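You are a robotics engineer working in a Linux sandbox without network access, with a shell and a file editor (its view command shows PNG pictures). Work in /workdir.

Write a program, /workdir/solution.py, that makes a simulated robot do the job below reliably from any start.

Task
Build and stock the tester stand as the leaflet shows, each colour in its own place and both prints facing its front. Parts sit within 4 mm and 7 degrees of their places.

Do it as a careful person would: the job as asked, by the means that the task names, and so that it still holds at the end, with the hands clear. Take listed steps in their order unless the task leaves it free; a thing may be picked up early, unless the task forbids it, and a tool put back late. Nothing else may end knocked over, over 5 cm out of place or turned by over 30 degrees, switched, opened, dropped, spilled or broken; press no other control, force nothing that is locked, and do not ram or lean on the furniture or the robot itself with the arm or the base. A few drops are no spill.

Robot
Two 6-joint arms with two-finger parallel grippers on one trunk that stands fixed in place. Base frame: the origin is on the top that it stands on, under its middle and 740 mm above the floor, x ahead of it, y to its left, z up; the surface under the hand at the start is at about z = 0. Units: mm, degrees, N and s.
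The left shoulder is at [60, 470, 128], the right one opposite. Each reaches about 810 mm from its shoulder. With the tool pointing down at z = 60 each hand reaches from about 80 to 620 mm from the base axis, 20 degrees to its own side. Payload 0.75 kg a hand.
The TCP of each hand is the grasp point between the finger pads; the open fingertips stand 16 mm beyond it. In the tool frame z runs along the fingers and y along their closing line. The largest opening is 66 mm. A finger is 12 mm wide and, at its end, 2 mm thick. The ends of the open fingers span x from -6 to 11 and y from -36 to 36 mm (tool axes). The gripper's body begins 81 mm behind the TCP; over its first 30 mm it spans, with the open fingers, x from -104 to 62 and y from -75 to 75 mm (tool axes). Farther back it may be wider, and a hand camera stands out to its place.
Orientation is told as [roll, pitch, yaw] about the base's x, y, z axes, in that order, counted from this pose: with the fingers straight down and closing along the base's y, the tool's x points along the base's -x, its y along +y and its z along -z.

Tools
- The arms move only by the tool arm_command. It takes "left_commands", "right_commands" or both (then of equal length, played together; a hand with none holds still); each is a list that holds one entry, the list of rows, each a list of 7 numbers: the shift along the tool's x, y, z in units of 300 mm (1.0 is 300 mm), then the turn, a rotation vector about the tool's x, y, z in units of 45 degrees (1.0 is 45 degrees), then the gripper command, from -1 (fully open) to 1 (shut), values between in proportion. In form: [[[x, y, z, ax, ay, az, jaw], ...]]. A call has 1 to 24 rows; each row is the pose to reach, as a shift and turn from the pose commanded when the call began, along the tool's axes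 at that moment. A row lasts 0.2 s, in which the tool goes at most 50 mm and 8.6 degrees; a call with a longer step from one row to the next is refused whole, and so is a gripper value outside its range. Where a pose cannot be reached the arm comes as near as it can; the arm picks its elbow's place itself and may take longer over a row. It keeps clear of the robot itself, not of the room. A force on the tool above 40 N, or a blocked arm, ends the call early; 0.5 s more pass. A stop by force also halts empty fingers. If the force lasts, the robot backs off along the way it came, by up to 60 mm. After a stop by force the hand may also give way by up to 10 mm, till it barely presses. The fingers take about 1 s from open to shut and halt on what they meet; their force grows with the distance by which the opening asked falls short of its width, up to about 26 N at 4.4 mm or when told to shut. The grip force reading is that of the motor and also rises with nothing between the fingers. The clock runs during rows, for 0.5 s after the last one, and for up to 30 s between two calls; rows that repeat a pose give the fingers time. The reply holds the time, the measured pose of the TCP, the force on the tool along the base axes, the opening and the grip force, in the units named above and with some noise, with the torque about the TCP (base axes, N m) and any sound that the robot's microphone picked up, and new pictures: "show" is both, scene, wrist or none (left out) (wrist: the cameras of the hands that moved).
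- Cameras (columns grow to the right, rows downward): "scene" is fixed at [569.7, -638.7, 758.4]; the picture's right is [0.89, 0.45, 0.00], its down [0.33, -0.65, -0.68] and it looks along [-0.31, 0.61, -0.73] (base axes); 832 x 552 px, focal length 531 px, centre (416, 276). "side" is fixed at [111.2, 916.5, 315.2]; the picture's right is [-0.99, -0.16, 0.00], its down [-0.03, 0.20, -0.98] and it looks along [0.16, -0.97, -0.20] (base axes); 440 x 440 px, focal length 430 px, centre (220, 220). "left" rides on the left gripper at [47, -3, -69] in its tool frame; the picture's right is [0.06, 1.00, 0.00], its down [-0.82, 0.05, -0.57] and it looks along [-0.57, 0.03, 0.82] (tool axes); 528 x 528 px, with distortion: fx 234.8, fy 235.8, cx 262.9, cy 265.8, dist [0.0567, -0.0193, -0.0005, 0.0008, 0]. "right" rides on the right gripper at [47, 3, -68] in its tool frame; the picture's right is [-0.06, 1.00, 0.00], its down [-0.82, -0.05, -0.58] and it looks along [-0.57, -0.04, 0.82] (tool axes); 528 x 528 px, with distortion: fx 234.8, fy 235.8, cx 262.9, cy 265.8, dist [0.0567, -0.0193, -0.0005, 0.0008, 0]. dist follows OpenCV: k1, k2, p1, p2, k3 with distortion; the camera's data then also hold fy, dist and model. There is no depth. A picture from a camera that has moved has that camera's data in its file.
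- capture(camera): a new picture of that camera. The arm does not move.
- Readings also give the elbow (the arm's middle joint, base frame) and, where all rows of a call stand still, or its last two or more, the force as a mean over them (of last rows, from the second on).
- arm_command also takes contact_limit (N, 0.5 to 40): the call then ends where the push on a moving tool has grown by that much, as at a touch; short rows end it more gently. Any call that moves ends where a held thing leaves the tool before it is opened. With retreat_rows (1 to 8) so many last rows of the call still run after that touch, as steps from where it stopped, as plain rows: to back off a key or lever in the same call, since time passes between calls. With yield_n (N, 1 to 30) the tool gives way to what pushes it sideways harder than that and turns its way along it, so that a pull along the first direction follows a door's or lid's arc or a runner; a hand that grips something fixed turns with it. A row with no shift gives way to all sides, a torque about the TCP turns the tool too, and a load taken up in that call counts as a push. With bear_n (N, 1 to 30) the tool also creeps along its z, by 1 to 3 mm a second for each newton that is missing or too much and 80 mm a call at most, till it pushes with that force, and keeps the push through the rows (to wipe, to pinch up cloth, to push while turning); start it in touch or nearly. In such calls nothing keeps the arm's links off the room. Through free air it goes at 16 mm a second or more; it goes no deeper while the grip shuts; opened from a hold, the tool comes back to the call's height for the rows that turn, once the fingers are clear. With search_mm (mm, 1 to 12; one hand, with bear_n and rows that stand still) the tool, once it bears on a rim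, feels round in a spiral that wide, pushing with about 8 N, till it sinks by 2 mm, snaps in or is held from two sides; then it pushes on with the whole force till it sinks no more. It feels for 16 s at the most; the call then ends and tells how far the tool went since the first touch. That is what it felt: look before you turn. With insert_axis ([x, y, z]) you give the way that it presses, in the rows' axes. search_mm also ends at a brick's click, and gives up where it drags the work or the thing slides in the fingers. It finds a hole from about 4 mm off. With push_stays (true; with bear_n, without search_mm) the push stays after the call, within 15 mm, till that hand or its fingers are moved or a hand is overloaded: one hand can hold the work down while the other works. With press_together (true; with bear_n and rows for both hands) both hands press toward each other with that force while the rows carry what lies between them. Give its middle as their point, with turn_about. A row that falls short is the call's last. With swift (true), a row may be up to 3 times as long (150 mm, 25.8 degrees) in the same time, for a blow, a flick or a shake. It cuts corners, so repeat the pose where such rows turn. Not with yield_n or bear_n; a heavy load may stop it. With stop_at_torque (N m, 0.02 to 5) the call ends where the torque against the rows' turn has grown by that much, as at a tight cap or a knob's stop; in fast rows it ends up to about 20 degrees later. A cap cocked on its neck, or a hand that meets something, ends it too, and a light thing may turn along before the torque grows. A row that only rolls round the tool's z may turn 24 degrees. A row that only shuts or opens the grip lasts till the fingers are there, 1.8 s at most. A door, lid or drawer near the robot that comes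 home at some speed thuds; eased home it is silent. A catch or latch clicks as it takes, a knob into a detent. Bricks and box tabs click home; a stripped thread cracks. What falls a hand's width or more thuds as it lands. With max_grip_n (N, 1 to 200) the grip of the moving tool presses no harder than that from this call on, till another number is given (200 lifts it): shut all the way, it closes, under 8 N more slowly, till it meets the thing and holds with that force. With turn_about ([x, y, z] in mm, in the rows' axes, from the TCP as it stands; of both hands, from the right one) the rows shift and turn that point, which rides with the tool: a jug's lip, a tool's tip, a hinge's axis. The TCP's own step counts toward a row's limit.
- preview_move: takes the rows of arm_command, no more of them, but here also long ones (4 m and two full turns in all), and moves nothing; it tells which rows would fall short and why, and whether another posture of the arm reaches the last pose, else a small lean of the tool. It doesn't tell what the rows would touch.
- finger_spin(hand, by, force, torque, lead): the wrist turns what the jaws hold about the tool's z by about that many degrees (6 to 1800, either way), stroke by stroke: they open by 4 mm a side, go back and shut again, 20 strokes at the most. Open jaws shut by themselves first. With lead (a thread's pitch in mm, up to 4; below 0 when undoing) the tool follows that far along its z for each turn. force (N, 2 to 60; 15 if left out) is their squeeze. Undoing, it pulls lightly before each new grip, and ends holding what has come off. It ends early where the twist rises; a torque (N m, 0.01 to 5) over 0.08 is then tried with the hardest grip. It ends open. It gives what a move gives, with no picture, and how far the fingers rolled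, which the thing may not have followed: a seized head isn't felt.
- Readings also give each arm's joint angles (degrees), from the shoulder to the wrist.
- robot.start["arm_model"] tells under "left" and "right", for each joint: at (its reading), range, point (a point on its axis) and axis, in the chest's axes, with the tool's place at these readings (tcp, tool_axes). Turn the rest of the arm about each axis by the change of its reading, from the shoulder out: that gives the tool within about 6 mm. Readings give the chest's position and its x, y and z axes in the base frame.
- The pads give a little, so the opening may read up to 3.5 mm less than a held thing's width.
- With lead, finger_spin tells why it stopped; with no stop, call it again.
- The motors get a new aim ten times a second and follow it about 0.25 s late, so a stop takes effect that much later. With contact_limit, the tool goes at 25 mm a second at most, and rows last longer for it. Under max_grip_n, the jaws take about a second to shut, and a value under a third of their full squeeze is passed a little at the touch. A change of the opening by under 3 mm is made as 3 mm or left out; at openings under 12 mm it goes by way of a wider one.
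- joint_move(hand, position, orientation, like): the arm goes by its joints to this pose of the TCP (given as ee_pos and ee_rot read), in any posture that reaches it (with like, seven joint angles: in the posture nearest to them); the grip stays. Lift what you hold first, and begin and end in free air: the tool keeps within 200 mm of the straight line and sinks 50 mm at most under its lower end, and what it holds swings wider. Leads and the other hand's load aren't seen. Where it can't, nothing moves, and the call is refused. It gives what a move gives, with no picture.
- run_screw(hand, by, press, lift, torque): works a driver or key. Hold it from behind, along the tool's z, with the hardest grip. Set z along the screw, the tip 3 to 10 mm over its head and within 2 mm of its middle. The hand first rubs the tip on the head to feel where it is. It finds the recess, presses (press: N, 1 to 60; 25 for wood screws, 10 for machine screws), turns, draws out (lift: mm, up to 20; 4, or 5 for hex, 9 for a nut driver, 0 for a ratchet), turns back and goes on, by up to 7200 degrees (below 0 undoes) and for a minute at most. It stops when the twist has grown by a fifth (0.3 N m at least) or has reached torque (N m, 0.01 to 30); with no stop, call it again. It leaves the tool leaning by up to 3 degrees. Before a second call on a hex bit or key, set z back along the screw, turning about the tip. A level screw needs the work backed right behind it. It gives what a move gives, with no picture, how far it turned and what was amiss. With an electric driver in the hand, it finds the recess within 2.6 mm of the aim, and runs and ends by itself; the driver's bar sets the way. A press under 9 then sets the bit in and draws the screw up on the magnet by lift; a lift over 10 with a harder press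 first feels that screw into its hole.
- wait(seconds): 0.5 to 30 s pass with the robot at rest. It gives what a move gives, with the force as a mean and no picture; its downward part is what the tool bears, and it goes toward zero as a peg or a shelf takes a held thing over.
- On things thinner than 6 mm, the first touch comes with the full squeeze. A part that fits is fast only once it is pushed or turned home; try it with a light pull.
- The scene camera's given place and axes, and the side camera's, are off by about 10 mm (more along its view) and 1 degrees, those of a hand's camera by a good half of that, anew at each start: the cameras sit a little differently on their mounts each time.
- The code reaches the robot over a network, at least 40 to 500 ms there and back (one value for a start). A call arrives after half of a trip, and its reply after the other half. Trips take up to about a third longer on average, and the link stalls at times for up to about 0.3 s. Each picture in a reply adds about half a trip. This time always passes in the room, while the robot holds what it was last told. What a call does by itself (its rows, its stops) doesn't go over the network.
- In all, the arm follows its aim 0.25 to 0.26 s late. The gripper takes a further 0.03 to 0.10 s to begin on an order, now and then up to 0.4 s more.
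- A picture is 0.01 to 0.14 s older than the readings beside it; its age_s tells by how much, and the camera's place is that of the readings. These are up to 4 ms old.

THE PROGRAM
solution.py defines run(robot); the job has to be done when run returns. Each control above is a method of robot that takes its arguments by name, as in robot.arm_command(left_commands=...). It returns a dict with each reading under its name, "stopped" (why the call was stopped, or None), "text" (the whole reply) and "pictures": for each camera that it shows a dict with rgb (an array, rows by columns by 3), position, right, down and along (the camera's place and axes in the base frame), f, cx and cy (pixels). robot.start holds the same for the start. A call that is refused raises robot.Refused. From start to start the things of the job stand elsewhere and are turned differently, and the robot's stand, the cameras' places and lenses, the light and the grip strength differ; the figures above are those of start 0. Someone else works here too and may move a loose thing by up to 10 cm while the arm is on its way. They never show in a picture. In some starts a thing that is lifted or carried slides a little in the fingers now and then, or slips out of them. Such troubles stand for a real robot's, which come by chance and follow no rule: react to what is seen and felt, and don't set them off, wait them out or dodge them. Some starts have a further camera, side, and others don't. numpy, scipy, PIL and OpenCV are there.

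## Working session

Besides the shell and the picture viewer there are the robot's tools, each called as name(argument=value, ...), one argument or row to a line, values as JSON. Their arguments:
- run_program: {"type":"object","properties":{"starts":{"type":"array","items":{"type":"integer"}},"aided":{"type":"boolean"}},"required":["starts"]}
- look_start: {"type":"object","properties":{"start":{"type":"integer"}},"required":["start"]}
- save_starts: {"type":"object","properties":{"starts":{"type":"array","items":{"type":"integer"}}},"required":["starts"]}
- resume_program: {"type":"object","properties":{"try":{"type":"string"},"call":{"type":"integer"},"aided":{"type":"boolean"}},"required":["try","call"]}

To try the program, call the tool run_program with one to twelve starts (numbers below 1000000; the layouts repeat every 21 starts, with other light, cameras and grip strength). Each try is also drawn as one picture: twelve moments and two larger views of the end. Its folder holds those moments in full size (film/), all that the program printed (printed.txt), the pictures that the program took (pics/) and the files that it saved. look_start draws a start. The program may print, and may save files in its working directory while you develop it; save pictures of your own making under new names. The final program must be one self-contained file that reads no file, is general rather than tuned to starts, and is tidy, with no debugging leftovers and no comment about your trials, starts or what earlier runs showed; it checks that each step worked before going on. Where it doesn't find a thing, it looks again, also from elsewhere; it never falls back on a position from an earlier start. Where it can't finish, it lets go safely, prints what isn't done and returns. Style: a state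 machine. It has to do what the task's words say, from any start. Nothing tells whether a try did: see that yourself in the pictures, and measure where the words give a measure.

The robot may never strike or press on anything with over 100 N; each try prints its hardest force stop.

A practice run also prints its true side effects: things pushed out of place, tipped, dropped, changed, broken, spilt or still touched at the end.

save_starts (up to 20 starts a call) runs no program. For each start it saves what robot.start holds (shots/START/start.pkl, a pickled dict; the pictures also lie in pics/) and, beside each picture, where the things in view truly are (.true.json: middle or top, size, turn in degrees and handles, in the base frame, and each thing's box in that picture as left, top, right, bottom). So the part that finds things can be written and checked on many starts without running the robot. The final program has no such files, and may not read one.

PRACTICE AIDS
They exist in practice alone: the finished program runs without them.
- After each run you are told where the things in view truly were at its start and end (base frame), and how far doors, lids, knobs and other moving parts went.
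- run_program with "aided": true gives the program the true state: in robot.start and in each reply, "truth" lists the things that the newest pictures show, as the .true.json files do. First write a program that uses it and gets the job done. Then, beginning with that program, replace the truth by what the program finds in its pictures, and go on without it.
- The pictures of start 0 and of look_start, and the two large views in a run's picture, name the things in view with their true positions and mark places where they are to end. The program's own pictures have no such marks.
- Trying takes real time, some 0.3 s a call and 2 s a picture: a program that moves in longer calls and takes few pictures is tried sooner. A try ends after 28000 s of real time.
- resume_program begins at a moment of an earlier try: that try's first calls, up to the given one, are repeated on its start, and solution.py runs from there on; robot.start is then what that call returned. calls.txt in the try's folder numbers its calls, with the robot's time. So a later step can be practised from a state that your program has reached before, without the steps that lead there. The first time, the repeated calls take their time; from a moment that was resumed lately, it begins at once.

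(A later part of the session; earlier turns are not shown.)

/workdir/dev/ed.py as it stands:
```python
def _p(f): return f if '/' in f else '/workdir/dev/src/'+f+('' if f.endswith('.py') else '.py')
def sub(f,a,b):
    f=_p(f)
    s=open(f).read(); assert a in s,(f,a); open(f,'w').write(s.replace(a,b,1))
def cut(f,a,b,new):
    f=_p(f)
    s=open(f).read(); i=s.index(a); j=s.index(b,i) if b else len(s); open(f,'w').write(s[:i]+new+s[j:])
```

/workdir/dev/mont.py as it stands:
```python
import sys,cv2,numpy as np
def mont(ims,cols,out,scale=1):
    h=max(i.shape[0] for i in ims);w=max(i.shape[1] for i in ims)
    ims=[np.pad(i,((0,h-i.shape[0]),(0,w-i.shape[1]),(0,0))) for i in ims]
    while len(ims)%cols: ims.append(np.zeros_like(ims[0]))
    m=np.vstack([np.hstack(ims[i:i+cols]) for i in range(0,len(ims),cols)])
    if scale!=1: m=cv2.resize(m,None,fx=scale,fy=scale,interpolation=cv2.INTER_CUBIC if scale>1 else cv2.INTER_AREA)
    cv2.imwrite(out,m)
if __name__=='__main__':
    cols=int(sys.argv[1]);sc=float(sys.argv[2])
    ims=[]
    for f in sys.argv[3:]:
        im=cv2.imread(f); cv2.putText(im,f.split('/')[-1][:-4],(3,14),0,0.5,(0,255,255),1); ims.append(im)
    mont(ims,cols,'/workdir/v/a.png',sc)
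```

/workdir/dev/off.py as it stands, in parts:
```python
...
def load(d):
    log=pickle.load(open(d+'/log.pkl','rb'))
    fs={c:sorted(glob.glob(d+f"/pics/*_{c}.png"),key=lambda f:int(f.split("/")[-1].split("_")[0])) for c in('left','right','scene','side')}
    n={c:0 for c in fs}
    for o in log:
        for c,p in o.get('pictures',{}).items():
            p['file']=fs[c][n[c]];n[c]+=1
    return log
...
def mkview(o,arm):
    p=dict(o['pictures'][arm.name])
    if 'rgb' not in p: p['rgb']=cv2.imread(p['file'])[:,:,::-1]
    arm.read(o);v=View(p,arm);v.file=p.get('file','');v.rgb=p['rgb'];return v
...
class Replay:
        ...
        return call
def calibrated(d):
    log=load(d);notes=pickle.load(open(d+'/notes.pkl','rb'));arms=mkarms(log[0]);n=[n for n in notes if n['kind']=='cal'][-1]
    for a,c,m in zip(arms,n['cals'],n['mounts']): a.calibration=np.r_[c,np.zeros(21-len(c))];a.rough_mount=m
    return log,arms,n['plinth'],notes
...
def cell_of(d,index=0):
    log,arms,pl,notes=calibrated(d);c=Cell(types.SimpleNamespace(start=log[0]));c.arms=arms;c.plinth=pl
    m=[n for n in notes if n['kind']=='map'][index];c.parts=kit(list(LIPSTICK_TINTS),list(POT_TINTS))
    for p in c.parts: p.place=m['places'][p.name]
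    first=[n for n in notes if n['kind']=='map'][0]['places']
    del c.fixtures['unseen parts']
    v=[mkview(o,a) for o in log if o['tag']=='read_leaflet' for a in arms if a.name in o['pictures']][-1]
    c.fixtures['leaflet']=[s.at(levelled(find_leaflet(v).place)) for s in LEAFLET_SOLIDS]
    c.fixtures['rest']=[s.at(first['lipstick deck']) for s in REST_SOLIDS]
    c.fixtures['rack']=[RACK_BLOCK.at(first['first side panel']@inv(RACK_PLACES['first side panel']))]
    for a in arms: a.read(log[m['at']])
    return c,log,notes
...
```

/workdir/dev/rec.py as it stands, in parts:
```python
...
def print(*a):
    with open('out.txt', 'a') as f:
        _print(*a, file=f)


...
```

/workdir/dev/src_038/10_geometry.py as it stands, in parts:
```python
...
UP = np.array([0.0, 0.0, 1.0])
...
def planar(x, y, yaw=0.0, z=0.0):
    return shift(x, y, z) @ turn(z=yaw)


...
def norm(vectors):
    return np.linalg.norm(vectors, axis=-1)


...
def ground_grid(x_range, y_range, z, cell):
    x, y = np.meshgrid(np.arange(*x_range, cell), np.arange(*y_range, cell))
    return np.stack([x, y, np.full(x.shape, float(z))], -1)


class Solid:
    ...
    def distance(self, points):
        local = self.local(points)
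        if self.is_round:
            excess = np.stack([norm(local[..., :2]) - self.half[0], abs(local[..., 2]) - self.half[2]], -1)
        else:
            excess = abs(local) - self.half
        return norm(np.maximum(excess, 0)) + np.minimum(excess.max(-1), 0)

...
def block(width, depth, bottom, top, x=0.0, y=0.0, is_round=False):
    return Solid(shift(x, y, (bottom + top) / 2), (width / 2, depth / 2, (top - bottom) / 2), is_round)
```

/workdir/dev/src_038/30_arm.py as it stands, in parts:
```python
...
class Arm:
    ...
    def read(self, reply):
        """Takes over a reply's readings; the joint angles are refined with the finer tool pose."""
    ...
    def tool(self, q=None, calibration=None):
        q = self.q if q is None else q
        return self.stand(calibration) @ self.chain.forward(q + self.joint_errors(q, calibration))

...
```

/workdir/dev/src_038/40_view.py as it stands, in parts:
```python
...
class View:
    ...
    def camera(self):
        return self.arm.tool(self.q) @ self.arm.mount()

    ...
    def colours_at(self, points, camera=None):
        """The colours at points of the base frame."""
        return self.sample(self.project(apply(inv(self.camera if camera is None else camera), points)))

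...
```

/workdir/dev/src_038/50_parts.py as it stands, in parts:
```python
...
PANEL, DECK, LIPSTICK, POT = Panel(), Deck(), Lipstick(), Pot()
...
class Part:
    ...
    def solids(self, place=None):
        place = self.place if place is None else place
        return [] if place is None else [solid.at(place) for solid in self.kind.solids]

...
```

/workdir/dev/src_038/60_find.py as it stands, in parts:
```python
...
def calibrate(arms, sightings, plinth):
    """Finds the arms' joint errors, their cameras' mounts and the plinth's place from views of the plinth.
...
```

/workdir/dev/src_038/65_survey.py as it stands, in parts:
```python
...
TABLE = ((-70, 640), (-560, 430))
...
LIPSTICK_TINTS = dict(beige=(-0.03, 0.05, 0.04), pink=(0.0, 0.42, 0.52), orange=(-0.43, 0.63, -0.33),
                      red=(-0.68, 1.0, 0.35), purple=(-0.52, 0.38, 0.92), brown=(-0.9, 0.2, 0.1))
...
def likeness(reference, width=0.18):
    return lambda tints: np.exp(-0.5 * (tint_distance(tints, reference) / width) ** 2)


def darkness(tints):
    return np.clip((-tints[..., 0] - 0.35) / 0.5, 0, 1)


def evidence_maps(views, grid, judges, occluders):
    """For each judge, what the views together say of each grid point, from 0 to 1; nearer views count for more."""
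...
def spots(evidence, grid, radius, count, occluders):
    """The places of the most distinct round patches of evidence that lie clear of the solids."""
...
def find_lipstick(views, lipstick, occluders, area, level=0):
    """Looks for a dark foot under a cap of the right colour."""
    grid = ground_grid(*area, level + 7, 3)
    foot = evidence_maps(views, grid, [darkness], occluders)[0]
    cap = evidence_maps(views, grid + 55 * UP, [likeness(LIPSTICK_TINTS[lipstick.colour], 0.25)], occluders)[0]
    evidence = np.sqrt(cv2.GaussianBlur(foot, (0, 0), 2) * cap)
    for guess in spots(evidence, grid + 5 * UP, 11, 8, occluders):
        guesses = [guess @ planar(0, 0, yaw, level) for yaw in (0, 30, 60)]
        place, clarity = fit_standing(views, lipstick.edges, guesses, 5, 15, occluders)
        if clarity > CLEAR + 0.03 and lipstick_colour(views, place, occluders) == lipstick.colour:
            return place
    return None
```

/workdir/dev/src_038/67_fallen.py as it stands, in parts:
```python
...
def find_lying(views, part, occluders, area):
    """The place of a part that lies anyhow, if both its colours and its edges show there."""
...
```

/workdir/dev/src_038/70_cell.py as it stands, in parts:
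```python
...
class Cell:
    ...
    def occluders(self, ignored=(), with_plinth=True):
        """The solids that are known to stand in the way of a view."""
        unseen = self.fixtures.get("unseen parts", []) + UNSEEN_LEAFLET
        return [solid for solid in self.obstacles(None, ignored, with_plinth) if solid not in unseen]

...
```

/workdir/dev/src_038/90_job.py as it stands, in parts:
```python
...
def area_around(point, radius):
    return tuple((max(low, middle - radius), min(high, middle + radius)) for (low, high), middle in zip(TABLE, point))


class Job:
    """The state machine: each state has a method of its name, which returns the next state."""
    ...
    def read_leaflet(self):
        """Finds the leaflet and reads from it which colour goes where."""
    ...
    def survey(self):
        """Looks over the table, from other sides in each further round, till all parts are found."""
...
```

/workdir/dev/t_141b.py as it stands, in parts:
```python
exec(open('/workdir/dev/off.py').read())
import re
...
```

```bash
cd /workdir && cat dev/src/67_fallen.py; sed -n 1,60p runs/038_start158/out.txt >/dev/null; grep -n "front strip" runs/038_start158/out.txt | head -3; sed -n 178,203p runs/038_start158/out.txt | cut -c1-200
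```

```text
# ---------------------------------------------------------------- finding a part that lies anyhow

def colour_zones(part):
    """The part's pieces of one colour each, with the judge of that colour."""
    kind = part.kind
    if kind is LIPSTICK:
        return [([block(19, 19, 0, 18)], darkness),
                ([block(19, 19, 20, 74)], likeness(LIPSTICK_TINTS[part.colour], 0.25))]
    if kind is POT:
        return [([block(40, 40, 15, 28, is_round=True)], likeness(POT_TINTS[part.colour], 0.25)),
                ([block(40, 40, 0, 14, is_round=True)], likeness(PAPER_TINT, 0.25))]
    if isinstance(kind, Card):
        return [(kind.solids, lambda tints: np.maximum(likeness(PAPER_TINT)(tints), likeness(PRINT_TINT, 0.3)(tints)))]
    return [(kind.solids, darkness if kind is PANEL else likeness(DECK_TINT, 0.25))]


def probes(solids, others):
    """Points just inside and just outside the edges of these solids, with weights for and against their colour."""
    def along_edges(solid, grow):
        half = np.maximum(solid.half + grow, 0.1)
        points = Solid(np.eye(4), half).surface(max(solid.half.max() / 5, 7))
        points = points[np.isclose(abs(points), half).sum(1) > 1]
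        if solid.is_round:
            points[:, :2] *= half[0] / norm(points[:, :2])[:, None]
        return apply(solid.place, points)

    inside, outside = (np.vstack([along_edges(solid, grow) for solid in solids]) for grow in (-3, 4))
    outside = outside[np.min([solid.distance(outside) for solid in others], 0) > 3]
    weights = np.r_[np.full(len(inside), 1 / len(inside)), np.full(len(outside), -1 / len(outside))]
    return np.vstack([inside, outside]), weights


def about(centre, rotations, positions):
    """Poses that have these rotations and put the centre at these positions."""
    poses = np.tile(np.eye(4), (len(positions), 1, 1))
    poses[:, :3, :3] = rotations
    poses[:, :3, 3] = positions - rotations @ centre
    return poses


class ColourVolume:
    """Where in space the views show a part's colours."""

    def __init__(self, views, part, occluders, area):
        self.part, self.zones, self.size = part, colour_zones(part), part.kind.size
        self.voxel = max(3.0, self.size / 20)
        self.grid = np.array([ground_grid(*area, z, self.voxel)
                              for z in np.arange(0, min(2 * self.size + 50, 170), self.voxel)])
        self.evidence = evidence_maps(views, self.grid, [judge for _, judge in self.zones],
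                                      [solid.at(shift(z=-4)) for solid in occluders])
        self.probes = [probes(solids, part.kind.solids) for solids, _ in self.zones]
        self.random = np.random.default_rng(0)

    def merits(self, poses):
        """For each pose, from 0 to 1, how well the part fills its colours there and no more than these."""
        result = 1.0
        for evidence, (points, weights) in zip(self.evidence, self.probes):
            voxels = (poses[:, :3, :3] @ points.T + (poses[:, :3, 3] - self.grid[0, 0, 0])[..., None]) / self.voxel
            filling = map_coordinates(evidence, np.moveaxis(voxels, 1, 0)[::-1], order=1) @ weights
            result = result * np.maximum(filling, 0.01)
        return result ** (1 / len(self.zones))

    def climbed(self, poses, mm):
        """The poses, each bettered by a few random steps of about this length."""
        centre = self.part.kind.solids[0].place[:3, 3]
        for _ in range(3):
            trials = np.repeat(poses, 12, 0)
            steps = self.random.normal(size=(2, len(trials), 3)) * mm * (np.arange(len(trials)) % 12 > 0)[:, None]
            trials = about(centre, Rotation.from_rotvec(steps[0] / self.size).as_matrix() @ trials[:, :3, :3],
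                           trials[:, :3, :3] @ centre + trials[:, :3, 3] + steps[1])
            poses = trials[self.merits(trials).reshape(-1, 12).argmax(1) + 12 * np.arange(len(poses))]
        return poses

    def likely_poses(self, count):
        """The best poses that differ clearly from each other."""
        kind, evidence = self.part.kind, self.evidence[0]
        chances = (evidence - gaussian_filter(evidence, 0.6 * self.size / self.voxel)).clip(0).ravel() ** 2 + 1e-12
        positions = self.grid.reshape(-1, 3)[self.random.choice(len(chances), 12000, p=chances / chances.sum())]
        angles = self.random.uniform(-180, 180, (len(positions), 3))
        angles[::2, :2] = np.round(angles[::2, :2] / 90) * 90
        rotations = Rotation.from_euler("xyz", angles, degrees=True).as_matrix()
        poses = about(self.zones[0][0][0].place[:3, 3], rotations, positions)
        for kept, mm in ((400, 0.15 * self.size), (150, 4), (60, 2), (60, 1)):
            poses = self.climbed(poses[np.argsort(-self.merits(poses))[:kept]], mm)
        distinct = []
        for place in poses[np.argsort(-self.merits(poses))]:
            skins = [apply(inv(other) @ place, kind.skin) for other in distinct]
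            if all(np.min([solid.distance(skin) for solid in kind.solids], 0).max() > 6 + self.size / 12
                   for skin in skins):
                distinct.append(place)
        return distinct[:count]


def fit_jointly(views, part, guess, covariance, occluders):
    """Fits the part to several views at once. Returns its place and how clearly it shows there."""
    sights = [(view, view.camera) for view in views]
    place = match_in_views(sights, part.edges, guess, covariance, (8, 5, 4, 3, 3), occluders).place
    return place, np.mean([match_edges(view, camera, part.edges, place, leeway(camera, place, 0.5, 0.5, (1, 0.25)),
                                       (3, 2), occluders).clarity for view, camera in sights])


def flattened(part, place):
    """The part at this place, turned about its middle till its lowest face is level."""
    axis = abs(place[2, :3]).argmax()
    normal, centre = place[:3, axis] * np.sign(place[2, axis]), part.kind.solids[0].place[:3, 3]
    righting = Rotation.align_vectors([UP], [normal])[0].as_matrix()
    return about(centre, righting @ place[:3, :3], apply(place, [centre]))[0]


def laid_flat(part, place, supports):
    """The part's pose if it rests with a face on the table or on the support under it; None if it is far from that."""
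    if abs(place[2, :3]).max() < np.cos(15 * DEG):
        return None
    flat = flattened(part, place)
    points = apply(flat, part.kind.skin)
    bottom = points[:, 2].min()
    tops = [(solid, solid.place[2, 3] + solid.half[2]) for solid in supports if solid.place[2, 2] > 0.999]
    level = max([0] + [top for solid, top in tops
                       if top < bottom + 8 and (solid.distance(points * [1, 1, 0] + (top - 1) * UP) < 0).mean() > 0.02])
    return shift(z=level - bottom) @ flat if bottom < level + 6 else None


def fit_lying(views, part, guess, occluders):
    """Fits a part that may lie flat or be propped on something. Returns its place and how clearly it shows there."""
    views = best_views(views, part.edges, guess, occluders, 5)
    if len(views) < 2:
        return guess, 0.0
    body = part.kind.solids[0]
    if part.kind is DECK and guess[2, 2] < 0:
        guess = guess @ body.place @ turn(x=180) @ inv(body.place)
    if part.kind is POT:
        guess = guess @ turn(z=np.arctan2(guess[2, 1], guess[2, 0]) / DEG)
    levers = np.maximum(np.roll(body.half, 1), np.roll(body.half, 2))
    place, clarity = fit_jointly(views, part, guess, moved(spread(4, 300 / levers), body.place), occluders)
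    flat = laid_flat(part, place, occluders)
    if flat is not None:
        level = moved(spread((3, 3, 0.02), (0.01, 0.01, 4)), body.place @ pose(flat[:3, :3].T))
        flat, flat_clarity = fit_jointly(views, part, flat, level, occluders)
        if flat_clarity > clarity - 0.07:
            return flat, flat_clarity
    return place, clarity - 0.03


def could_rest(part, place, solids):
    """Whether the part would have its lowest end on something broad there, and not be inside something else."""
    points = apply(place, part.kind.skin)
    lowest = points[points[:, 2] < points[:, 2].min() + 3]
    gaps = [lowest[:, 2].min()] + [solid.distance(lowest).min() for solid in solids if solid.half[:2].min() > 5]
    return min(gaps) < 7 and (np.min([solid.distance(points) for solid in solids], 0) < 1.5).mean() < 0.55


def find_lying(views, part, occluders, area):
    """The place of a part that lies anyhow, if both its colours and its edges show there."""
    volume, body = ColourVolume(views, part, occluders, area), part.kind.solids[0]
    guesses = [guess for guess in volume.likely_poses(8) if could_rest(part, shift(z=-3) @ guess, occluders)
               or could_rest(part, shift(z=4) @ guess, occluders)][:3]
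    if part.kind is PANEL and guesses:
        guesses += [guesses[0] @ body.place @ turn(x=angle) @ inv(body.place) for angle in (90, 180, 270)]
    best, most = None, 0.15
    for guess in guesses:
        place, clarity = fit_lying(views, part, guess, occluders)
        merit = volume.merits(volume.climbed(place[None], 0.7))[0] * clarity
        if clarity > CLEAR and merit > most and could_rest(part, place, occluders):
            best, most = place, merit
    return best


def find_lost(views, part, occluders, area):
    """Looks for a part in its slot of the rack or upright on the table or the stand, then lying anyhow."""
    finds = []
    if part.home is not None:
        finds = [clearest([fit_standing(views, part.edges, [part.home], 1.5, 1, occluders, (4, 3, 2))])]
    elif part.kind is POT:
        finds = (find_pot(views, part, occluders, area, levels) for levels in ((0,), (POT_FLOOR, PLINTH_TOP)))
    elif part.kind is LIPSTICK:
        finds = (find_lipstick(views, part, occluders, area, level) for level in (0, PLINTH_TOP, DECK_TOP))
    for place in finds:
        if place is not None and (place[2, 3] < 5 or could_rest(part, place, occluders)):
            return place
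    return find_lying(views, part, occluders, area)
186:== front strip left cost 1.4 tilt 0 [34.  0. 22.] seat call 478
194:choose: no grip takes the front strip to its seat
197:choose: no grip takes the front strip to its seat
 hand [-0.09 -0.04  0.46 -0.    0.04  0.16] 0.81 71 gap 2.7
 plinth [-0.51 -0.16 -0.81  0.98  0.6  -0.55] 0.67 281
 hand [-0.09  0.18  0.03  0.12 -0.04 -0.01] 0.78 68 gap 2.7
 plinth [0.36 0.91 0.55 1.15 0.27 0.29] 0.65 265
 hover 5 calls [-0.71 -0.14 20.86 -0.52 -0.57 -0.09] mouth [-4.31  0.  ]
 sink 14.7(-6.7,1.2) 14.0(0.5,-0.9) 7.5(1.0,-0.6) -0.6(0.9,-0.9) -1.7(1.0,-1.2)
 plinth [ 1.69 -0.78 -0.53  0.29  0.16 -0.1 ] 0.67 194
 seated [-0.3   0.03 -0.39  1.6  -0.08  0.06] 0.70 80
== front strip left cost 1.4 tilt 0 [34.  0. 22.] seat call 478
 pre [-0.2  -0.05  0.22  0.09] 0.89 33
 pre [-0.16 -0.15  0.29 -0.04] 0.89 33
 pre [-0.2  -0.18  0.36 -0.01] 0.86 32
 grasp gap 2.7 [ 0.33  0.67 -0.09]
carry: the left arm was stopped: stopped in row 7 (left hand): the held thing left the tool; the commanded pose is now the measured one
 lost 4 (array([283.3, 292.1,  18. ]), array([ 0., -1.,  0.])) []
search call 498 []
choose: no grip takes the front strip to its seat
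 lost 4 (array([275.2, 247.6,  24. ]), array([-0.,  1., -0.])) []
search call 508 []
choose: no grip takes the front strip to its seat
 lost 4 None []
 plinth [-0.97 -0.88  0.21  0.07 -0.01  0.09] 0.71 402
 seated [ 0.13 -0.14 -0.43  0.83  0.02 -0.  ] 0.10 62
 plinth [ 0.53  0.58 -0.16  0.14  0.31  0.01] 0.76 174
 plinth [-0.99 -0.02 -0.17  0.7   0.13 -0.2 ] 0.74 324
 plinth [ 1.2  -0.55 -0.45  0.27  0.27 -0.08] 0.72 491
```

```bash
cd /workdir && cat > dev/t_beige.py <<'E'
exec(open('/workdir/dev/off.py').read())
import os
def one(d):
    log,arms,pl,notes=calibrated(d)
    first=[i for i,o in enumerate(log) if o['tag']=='survey']
    maps=[n for n in notes if n['kind']=='map']
    if maps: c,log,notes=cell_of(d)
    else:
        r=Replay(d);j=Job(r);j.calibrate();j.read_leaflet()
        try: j.survey()
        except Setback: pass
        c=j.cell;[p for p in c.parts if p.colour=='beige'][0].place=planar(431,26.5)
    arms=c.arms
    views=[mkview(o,a) for o in log if o['tag'] in('calibrate','read_leaflet','survey') for a in arms if a.name in o['pictures']]
    views=[v for v in views if v.arm.tool(v.q)[2,3]>0][:34]
    b=[p for p in c.parts if p.colour=='beige'][0];occ=c.occluders((b,))
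    grid=ground_grid(*TABLE,7,3)
    dk=lambda a,w:(lambda t:np.clip((-t[...,0]-a)/w,0,1))
    foot=evidence_maps(views,grid,[dk(.35,.5),dk(.7,.5),dk(.9,.4)],occ)
    B=np.array([0.08,0.02,0.1])
    caps=[evidence_maps(views,grid+z*UP,[likeness(LIPSTICK_TINTS['beige'],.25),lambda t:likeness(B,.2)(t)*np.clip((t[...,2]+t[...,1]-0.02)/0.07,0,1)],occ) for z in (30,55)]
    free=np.min([s.distance(grid+5*UP) for s in occ],0)
    pickle.dump(dict(foot=foot.astype('f2'),caps=np.array(caps).astype('f2'),free=free.astype('f2'),true=b.place[:2,3]),open('/tmp/beige/'+os.path.basename(d)+'.pkl','wb'))
os.makedirs('/tmp/beige',exist_ok=True)
for d in sys.argv[1:]:
    try: one(d)
    except Exception as e: print(d,repr(e))
E
export OMP_NUM_THREADS=1 OPENBLAS_NUM_THREADS=1; time (ls -d runs/02[7]_start* runs/03[248]_start* | xargs -P2 -n6 python dev/t_beige.py); ls /tmp/beige | wc -l
```

```text
48
real	3m8.885s
user	5m7.923s
sys	0m11.357s
```

```bash
cd /workdir && cat > dev/t_beige2.py <<'E'
exec(open('/workdir/dev/off.py').read())
grid=ground_grid(*TABLE,7,3)
class F:
    def __init__(s,f): s.f=f
    def distance(s,g): return s.f
res={}
for f in sorted(glob.glob('/tmp/beige/*.pkl')):
    D=pickle.load(open(f,'rb'));foot=D['foot'].astype('f8');caps=D['caps'].astype('f8')
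    for k in range(3):
        for nm,cap in (('wide55',caps[1,0]),('nar55',caps[1,1]),('nar2',np.sqrt(caps[0,1]*caps[1,1]))):
            ev=np.sqrt(cv2.GaussianBlur(foot[k],(0,0),2)*cap)
            sp=spots(ev,grid+5*UP,11,20,[F(D['free'].astype('f8'))])
            r=[i for i,s in enumerate(sp) if norm(s[:2,3]-D['true'])<7]
            res.setdefault((k,nm),[]).append(r[0] if r else 99)
for k,v in res.items(): print(k,sum(x==0 for x in v),sorted(v)[-12:])
E
python dev/t_beige2.py
```

```text
(0, 'wide55') 44 [0, 0, 0, 0, 0, 0, 0, 0, 1, 3, 99, 99]
(0, 'nar55') 47 [0, 0, 0, 0, 0, 0, 0, 0, 0, 0, 0, 99]
(0, 'nar2') 48 [0, 0, 0, 0, 0, 0, 0, 0, 0, 0, 0, 0]
(1, 'wide55') 45 [0, 0, 0, 0, 0, 0, 0, 0, 0, 1, 1, 3]
(1, 'nar55') 48 [0, 0, 0, 0, 0, 0, 0, 0, 0, 0, 0, 0]
(1, 'nar2') 48 [0, 0, 0, 0, 0, 0, 0, 0, 0, 0, 0, 0]
(2, 'wide55') 44 [0, 0, 0, 0, 0, 0, 0, 0, 1, 2, 99, 99]
(2, 'nar55') 47 [0, 0, 0, 0, 0, 0, 0, 0, 0, 0, 0, 1]
(2, 'nar2') 48 [0, 0, 0, 0, 0, 0, 0, 0, 0, 0, 0, 0]
```

```bash
cd /workdir && python - <<'E'
exec(open('dev/ed.py').read())
sub('65_survey','''def darkness(tints):
    return np.clip((-tints[..., 0] - 0.35) / 0.5, 0, 1)
''','''def cap_likeness(colour):
    """Like a lipstick's cap of this colour, and more purple than the table, which is itself nearly beige."""
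    like_cap = likeness(LIPSTICK_TINTS[colour], 0.25)
    return lambda tints: like_cap(tints) * np.clip((tints[..., 1] + tints[..., 2] - 0.02) / 0.07, 0, 1)


def darkness(least=0.35):
    return lambda tints: np.clip((-tints[..., 0] - least) / 0.5, 0, 1)
''')
sub('65_survey','''    foot = evidence_maps(views, grid, [darkness], occluders)[0]
    cap = evidence_maps(views, grid + 55 * UP, [likeness(LIPSTICK_TINTS[lipstick.colour], 0.25)], occluders)[0]
    evidence = np.sqrt(cv2.GaussianBlur(foot, (0, 0), 2) * cap)
''','''    foot = evidence_maps(views, grid, [darkness(0.7)], occluders)[0]
    low, high = (evidence_maps(views, grid + z * UP, [cap_likeness(lipstick.colour)], occluders)[0] for z in (30, 55))
    evidence = np.sqrt(cv2.GaussianBlur(foot, (0, 0), 2) * np.sqrt(low * high))
''')
sub('67_fallen','[([block(19, 19, 0, 18)], darkness),','[([block(19, 19, 0, 18)], darkness()),')
sub('67_fallen','darkness if kind is PANEL','darkness() if kind is PANEL')
E
cat > dev/t_lips.py <<'E'
exec(open('/workdir/dev/off.py').read())
_fs=fit_standing;N=[0]
def fit_standing(*a,**k): N[0]+=1;r=_fs(*a,**k);N.append(r[1]);return r
def one(d):
    c,log,notes=cell_of(d);arms=c.arms
    views=[mkview(o,a) for o in log if o['tag'] in('calibrate','read_leaflet','survey') for a in arms if a.name in o['pictures']][:34]
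    lips=sorted([p for p in c.parts if p.kind is LIPSTICK],key=lambda p:p.colour=='beige');true=[p.place for p in lips];out=[]
    for p in lips: p.place=None
    for p,t in zip(lips,true):
        N[0]=0;p.place=find_lipstick(views,p,c.occluders(),TABLE)
        out.append('%s:%d/%.2f/%s'%(p.colour[:3],N[0],N[-1],'NONE' if p.place is None else round(norm(p.place[:2,3]-t[:2,3]))))
    print(d[5:],*out,flush=True)
for d in sys.argv[1:]:
    try: one(d)
    except Exception as e: print(d,repr(e))
E
export OMP_NUM_THREADS=1 OPENBLAS_NUM_THREADS=1; time (ls -d runs/03[248]_start* | xargs -P2 -n6 python dev/t_lips.py); grep -l "beige" runs/0{2,3}*/out.txt | xargs grep -h -B0 "beige lipstick is not\|lost.*beige" | head; for f in runs/0{2,3}*/out.txt; do awk -v f=$f '/^== /{cur=$2} /^ lost/{if(cur=="beige"){print f, $0}}' $f; done | cut -c1-160
```

```text
032_start124 pin:1/0.69/0 ora:1/0.71/0 red:1/0.76/0 pur:1/0.66/0 bro:1/0.75/0 bei:1/0.67/0
032_start130 pin:1/0.68/0 ora:1/0.63/0 red:1/0.71/0 pur:1/0.75/0 bro:1/0.63/0 bei:1/0.64/0
032_start125 pin:1/0.69/0 ora:1/0.60/0 red:1/0.67/0 pur:1/0.67/0 bro:1/0.62/0 bei:1/0.56/0
032_start131 pin:1/0.72/0 ora:1/0.59/0 red:1/0.63/0 pur:1/0.69/0 bro:1/0.77/0 bei:1/0.62/0
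032_start126 pin:1/0.63/0 ora:1/0.64/0 red:1/0.60/0 pur:1/0.63/0 bro:1/0.65/0 bei:1/0.55/0
032_start132 pin:1/0.68/0 ora:1/0.68/0 red:1/0.66/0 pur:1/0.69/0 bro:1/0.72/0 bei:1/0.61/0
032_start127 pin:1/0.67/0 ora:1/0.62/0 red:1/0.67/0 pur:1/0.71/0 bro:1/0.72/0 bei:1/0.60/0
032_start133 pin:1/0.60/0 ora:1/0.62/0 red:1/0.64/0 pur:1/0.64/0 bro:1/0.62/0 bei:1/0.57/0
032_start128 pin:1/0.65/0 ora:1/0.69/0 red:1/0.71/0 pur:1/0.68/0 bro:1/0.65/0 bei:1/0.58/1
032_start134 pin:1/0.69/0 ora:1/0.70/0 red:1/0.71/0 pur:1/0.64/0 bro:1/0.62/0 bei:1/0.64/0
032_start129 pin:1/0.65/0 ora:1/0.67/0 red:1/0.70/0 pur:1/0.71/1 bro:1/0.73/0 bei:1/0.67/0
032_start135 pin:1/0.63/0 ora:1/0.62/0 red:1/0.73/0 pur:1/0.65/0 bro:1/0.68/0 bei:1/0.62/0
034_start136 pin:1/0.65/0 ora:1/0.66/0 red:1/0.69/0 pur:1/0.68/0 bro:1/0.68/1 bei:1/0.62/0
034_start142 pin:1/0.73/0 ora:1/0.71/0 red:1/0.72/0 pur:1/0.71/0 bro:1/0.74/0 bei:1/0.74/0
034_start137 pin:1/0.72/0 ora:1/0.64/0 red:1/0.65/0 pur:1/0.70/0 bro:3/0.67/0 bei:1/0.68/0
034_start143 pin:1/0.69/0 ora:1/0.72/0 red:1/0.67/0 pur:1/0.72/0 bro:1/0.70/1 bei:1/0.65/0
034_start138 pin:1/0.64/0 ora:1/0.66/0 red:1/0.65/0 pur:1/0.65/0 bro:1/0.63/0 bei:1/0.61/0
034_start144 pin:1/0.67/0 ora:1/0.62/0 red:1/0.67/0 pur:1/0.73/0 bro:1/0.71/0 bei:1/0.61/0
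034_start145 pin:1/0.69/0 ora:1/0.73/0 red:1/0.72/0 pur:1/0.66/0 bro:1/0.73/0 bei:1/0.67/0
034_start139 pin:1/0.65/0 ora:1/0.68/0 red:1/0.68/1 pur:2/0.31/NONE bro:1/0.61/0 bei:1/0.58/0
034_start146 pin:1/0.63/0 ora:1/0.61/0 red:1/0.67/1 pur:1/0.70/0 bro:1/0.69/0 bei:1/0.68/0
034_start140 pin:1/0.65/0 ora:1/0.65/0 red:1/0.67/0 pur:1/0.61/0 bro:1/0.64/0 bei:1/0.63/0
034_start147 pin:1/0.68/0 ora:1/0.68/0 red:1/0.64/0 pur:1/0.68/0 bro:1/0.64/0 bei:1/0.60/0
034_start141 pin:1/0.65/0 ora:1/0.67/0 red:1/0.74/0 pur:1/0.60/0 bro:1/0.59/0 bei:1/0.62/0
038_start148 pin:1/0.67/0 ora:1/0.60/0 red:1/0.70/1 pur:1/0.70/0 bro:1/0.66/0 bei:1/0.60/0
038_start154 pin:1/0.64/0 ora:1/0.68/0 red:1/0.64/0 pur:1/0.63/0 bro:1/0.64/0 bei:1/0.60/0
runs/038_start149 IndexError('list index out of range')
038_start150 pin:1/0.70/0 ora:1/0.71/0 red:1/0.64/0 pur:1/0.73/0 bro:1/0.70/0 bei:1/0.65/0
038_start155 pin:1/0.71/0 ora:1/0.71/0 red:1/0.71/0 pur:1/0.67/0 bro:1/0.68/0 bei:1/0.70/0
038_start151 pin:1/0.63/0 ora:1/0.65/0 red:1/0.70/0 pur:1/0.65/0 bro:1/0.59/0 bei:1/0.60/0
038_start156 pin:1/0.70/0 ora:1/0.67/0 red:1/0.74/1 pur:1/0.71/0 bro:1/0.74/0 bei:1/0.66/0
038_start152 pin:1/0.70/0 ora:1/0.62/0 red:1/0.62/0 pur:1/0.62/0 bro:1/0.74/0 bei:1/0.57/0
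038_start157 pin:1/0.68/0 ora:1/0.68/0 red:1/0.69/0 pur:1/0.73/0 bro:1/0.72/0 bei:1/0.65/0
038_start153 pin:1/0.65/0 ora:1/0.66/0 red:1/0.65/0 pur:1/0.67/0 bro:1/0.68/0 bei:1/0.64/0
038_start158 pin:1/0.66/0 ora:1/0.62/0 red:1/0.64/0 pur:1/0.65/0 bro:3/0.69/0 bei:1/0.64/0
038_start159 pin:1/0.64/0 ora:1/0.62/0 red:1/0.66/0 pur:1/0.60/0 bro:1/0.64/0 bei:1/0.58/0
search: the beige lipstick is not to be found
runs/023_start44/out.txt  lost 4 (array([420.1,  34.3,  21.4]), array([-0.15, -0.94,  0.3 ])) [([431.0, 34.0, 22.0], 71)]
runs/028_start119/out.txt  lost 4 None [([207.0, -167.0, 10.0], 90)]
runs/028_start119/out.txt  lost 4 (array([ 202. , -167.6,    9.5]), array([-1., -0., -0.])) [([207.0, -167.0, 10.0], 90)]
runs/028_start119/out.txt  lost 4 (array([ 201.7, -166.2,    9.5]), array([ 0., -1., -0.])) [([207.0, -167.0, 10.0], 90)]
runs/029_start119/out.txt  lost 4 (array([ 221.4, -174. ,    9.5]), array([-1.,  0.,  0.])) [([224.0, -174.0, 10.0], 90)]
runs/029_start119/out.txt  lost 4 (array([ 219. , -175.7,    8.2]), array([ 0.96, -0.27,  0.04])) [([224.0, -174.0, 10.0], 90)]
runs/035_start137/out.txt  lost 4 None []
runs/035_start137/out.txt  lost 4 None []
runs/035_start137/out.txt  lost 4 None []
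runs/035_start137/out.txt  lost 4 None []
runs/035_start137/out.txt  lost 4 None []
runs/035_start137/out.txt  lost 4 None []
runs/035_start137/out.txt  lost 4 None []
runs/035_start137/out.txt  lost 4 (array([  77.2, -160.3,    9.5]), array([ 0., -1.,  0.])) []
runs/035_start137/out.txt  lost 4 (array([  77.4, -160.2,    9.5]), array([-1.,  0.,  0.])) []
runs/035_start141/out.txt  lost 4 (array([ 114.4, -232.4,    9.5]), array([ 0., -1.,  0.])) []
runs/036_start141/out.txt  lost 4 (array([ 107.9, -190. ,   37. ]), array([0., 0., 1.])) []
runs/037_start143/out.txt  lost 4 (array([306.7, 105. ,  83.5]), array([-1., -0., -0.])) []
runs/037_start143/out.txt  lost 4 (array([307.1, 104.5,  83.5]), array([-0., -1.,  0.])) []
real	8m3.211s
user	15m16.725s
sys	0m3.953s
```

```bash
cd /workdir && cat > dev/t_lying.py <<'E'
exec(open('/workdir/dev/off.py').read())
_cz=colour_zones;MODE=[0]
def colour_zones(part):
    z=_cz(part)
    if MODE[0]: z[1]=(z[1][0],cap_likeness(part.colour))
    if MODE[0]==2: z[0]=(z[0][0],darkness(0.6))
    return z
for d,xy in eval(sys.argv[1]):
    d='runs/'+d;c,log,notes=cell_of(d);arms=c.arms
    views=[mkview(o,a) for o in log if o['tag']=='search beige lipstick' for a in arms if a.name in o['pictures']]
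    b=[p for p in c.parts if p.colour=='beige'][0]
    for p in c.parts[:3]: p.place=c.plinth@p.seat
    for k in range(0,len(views)-3,4):
        vs=views[k:k+4];pt=np.array([*xy,10.])
        seen=[int(v.colours_at(pt[None])[1][0])*round(norm(v.camera[:3,3]-pt)) for v in vs]
        if sum(0<s<520 for s in seen)<2: continue
        out=[]
        for MODE[0] in (0,1,2):
            p=find_lying(vs,b,c.occluders((b,)),area_around(pt+[30,-30,0],170))
            out.append(None if p is None else b.solids(p)[0].place[:3,3].round())
        print(d[5:],k,seen,*out,flush=True)
E
export OMP_NUM_THREADS=1 OPENBLAS_NUM_THREADS=1; python dev/t_lying.py "[('035_start137',(77,-160)),('023_start44',(420,34))]" > /tmp/o1 2>&1 & python dev/t_lying.py "[('028_start119',(202,-167)),('029_start119',(221,-174)),('035_start141',(114,-232)),('037_start143',(307,105))]" >/tmp/o2 2>&1; wait; cat /tmp/o1 /tmp/o2
```

```text
035_start137 0 [296, 300, 290, 299] [  78. -160.    9.] [  78. -160.    9.] [  78. -160.    9.]
035_start137 4 [329, 309, 0, 363] [  77. -160.    9.] [  77. -160.    9.] [  79. -161.    8.]
035_start137 8 [300, 297, 307, 285] None [  77. -160.    9.] [  77. -160.    9.]
035_start137 12 [433, 0, 431, 460] None [  78. -161.   10.] [  78. -161.   10.]
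035_start137 20 [237, 255, 248, 239] None [  78. -160.   10.] [  78. -160.   10.]
035_start137 24 [319, 310, 0, 337] None [  80. -161.   10.] [  80. -161.   10.]
035_start137 28 [316, 286, 298, 295] None [  77. -160.   10.] [  77. -160.   10.]
035_start137 32 [317, 317, 318, 317] [  77. -160.    9.] [  77. -160.    9.] [  77. -160.    9.]
023_start44 0 [246, 305, 249, 306] None [420.  34.  22.] [420.  34.  21.]
028_start119 0 [239, 246, 251, 231] None [ 204. -168.    9.] [ 204. -168.    9.]
028_start119 4 [340, 0, 304, 316] [ 202. -168.    9.] [ 202. -168.    9.] [ 202. -168.    9.]
028_start119 8 [318, 317, 317, 317] [ 202. -166.    9.] [ 202. -166.    9.] [ 202. -166.    9.]
029_start119 0 [240, 237, 246, 231] None [ 221. -174.    9.] [ 221. -174.    9.]
029_start119 4 [258, 258, 258, 256] None [ 220. -173.    9.] [ 220. -173.    9.]
035_start141 0 [250, 257, 302, 309] [ 114. -232.    9.] [ 114. -232.    9.] [ 114. -232.    9.]
037_start143 0 [302, 293, 254, 238] None [307. 105.  78.] [307. 105.  78.]
037_start143 4 [331, 329, 392, 389] [307. 104.  78.] [307. 104.  78.] [307. 104.  78.]
037_start143 8 [273, 285, 277, 272] None None None
```

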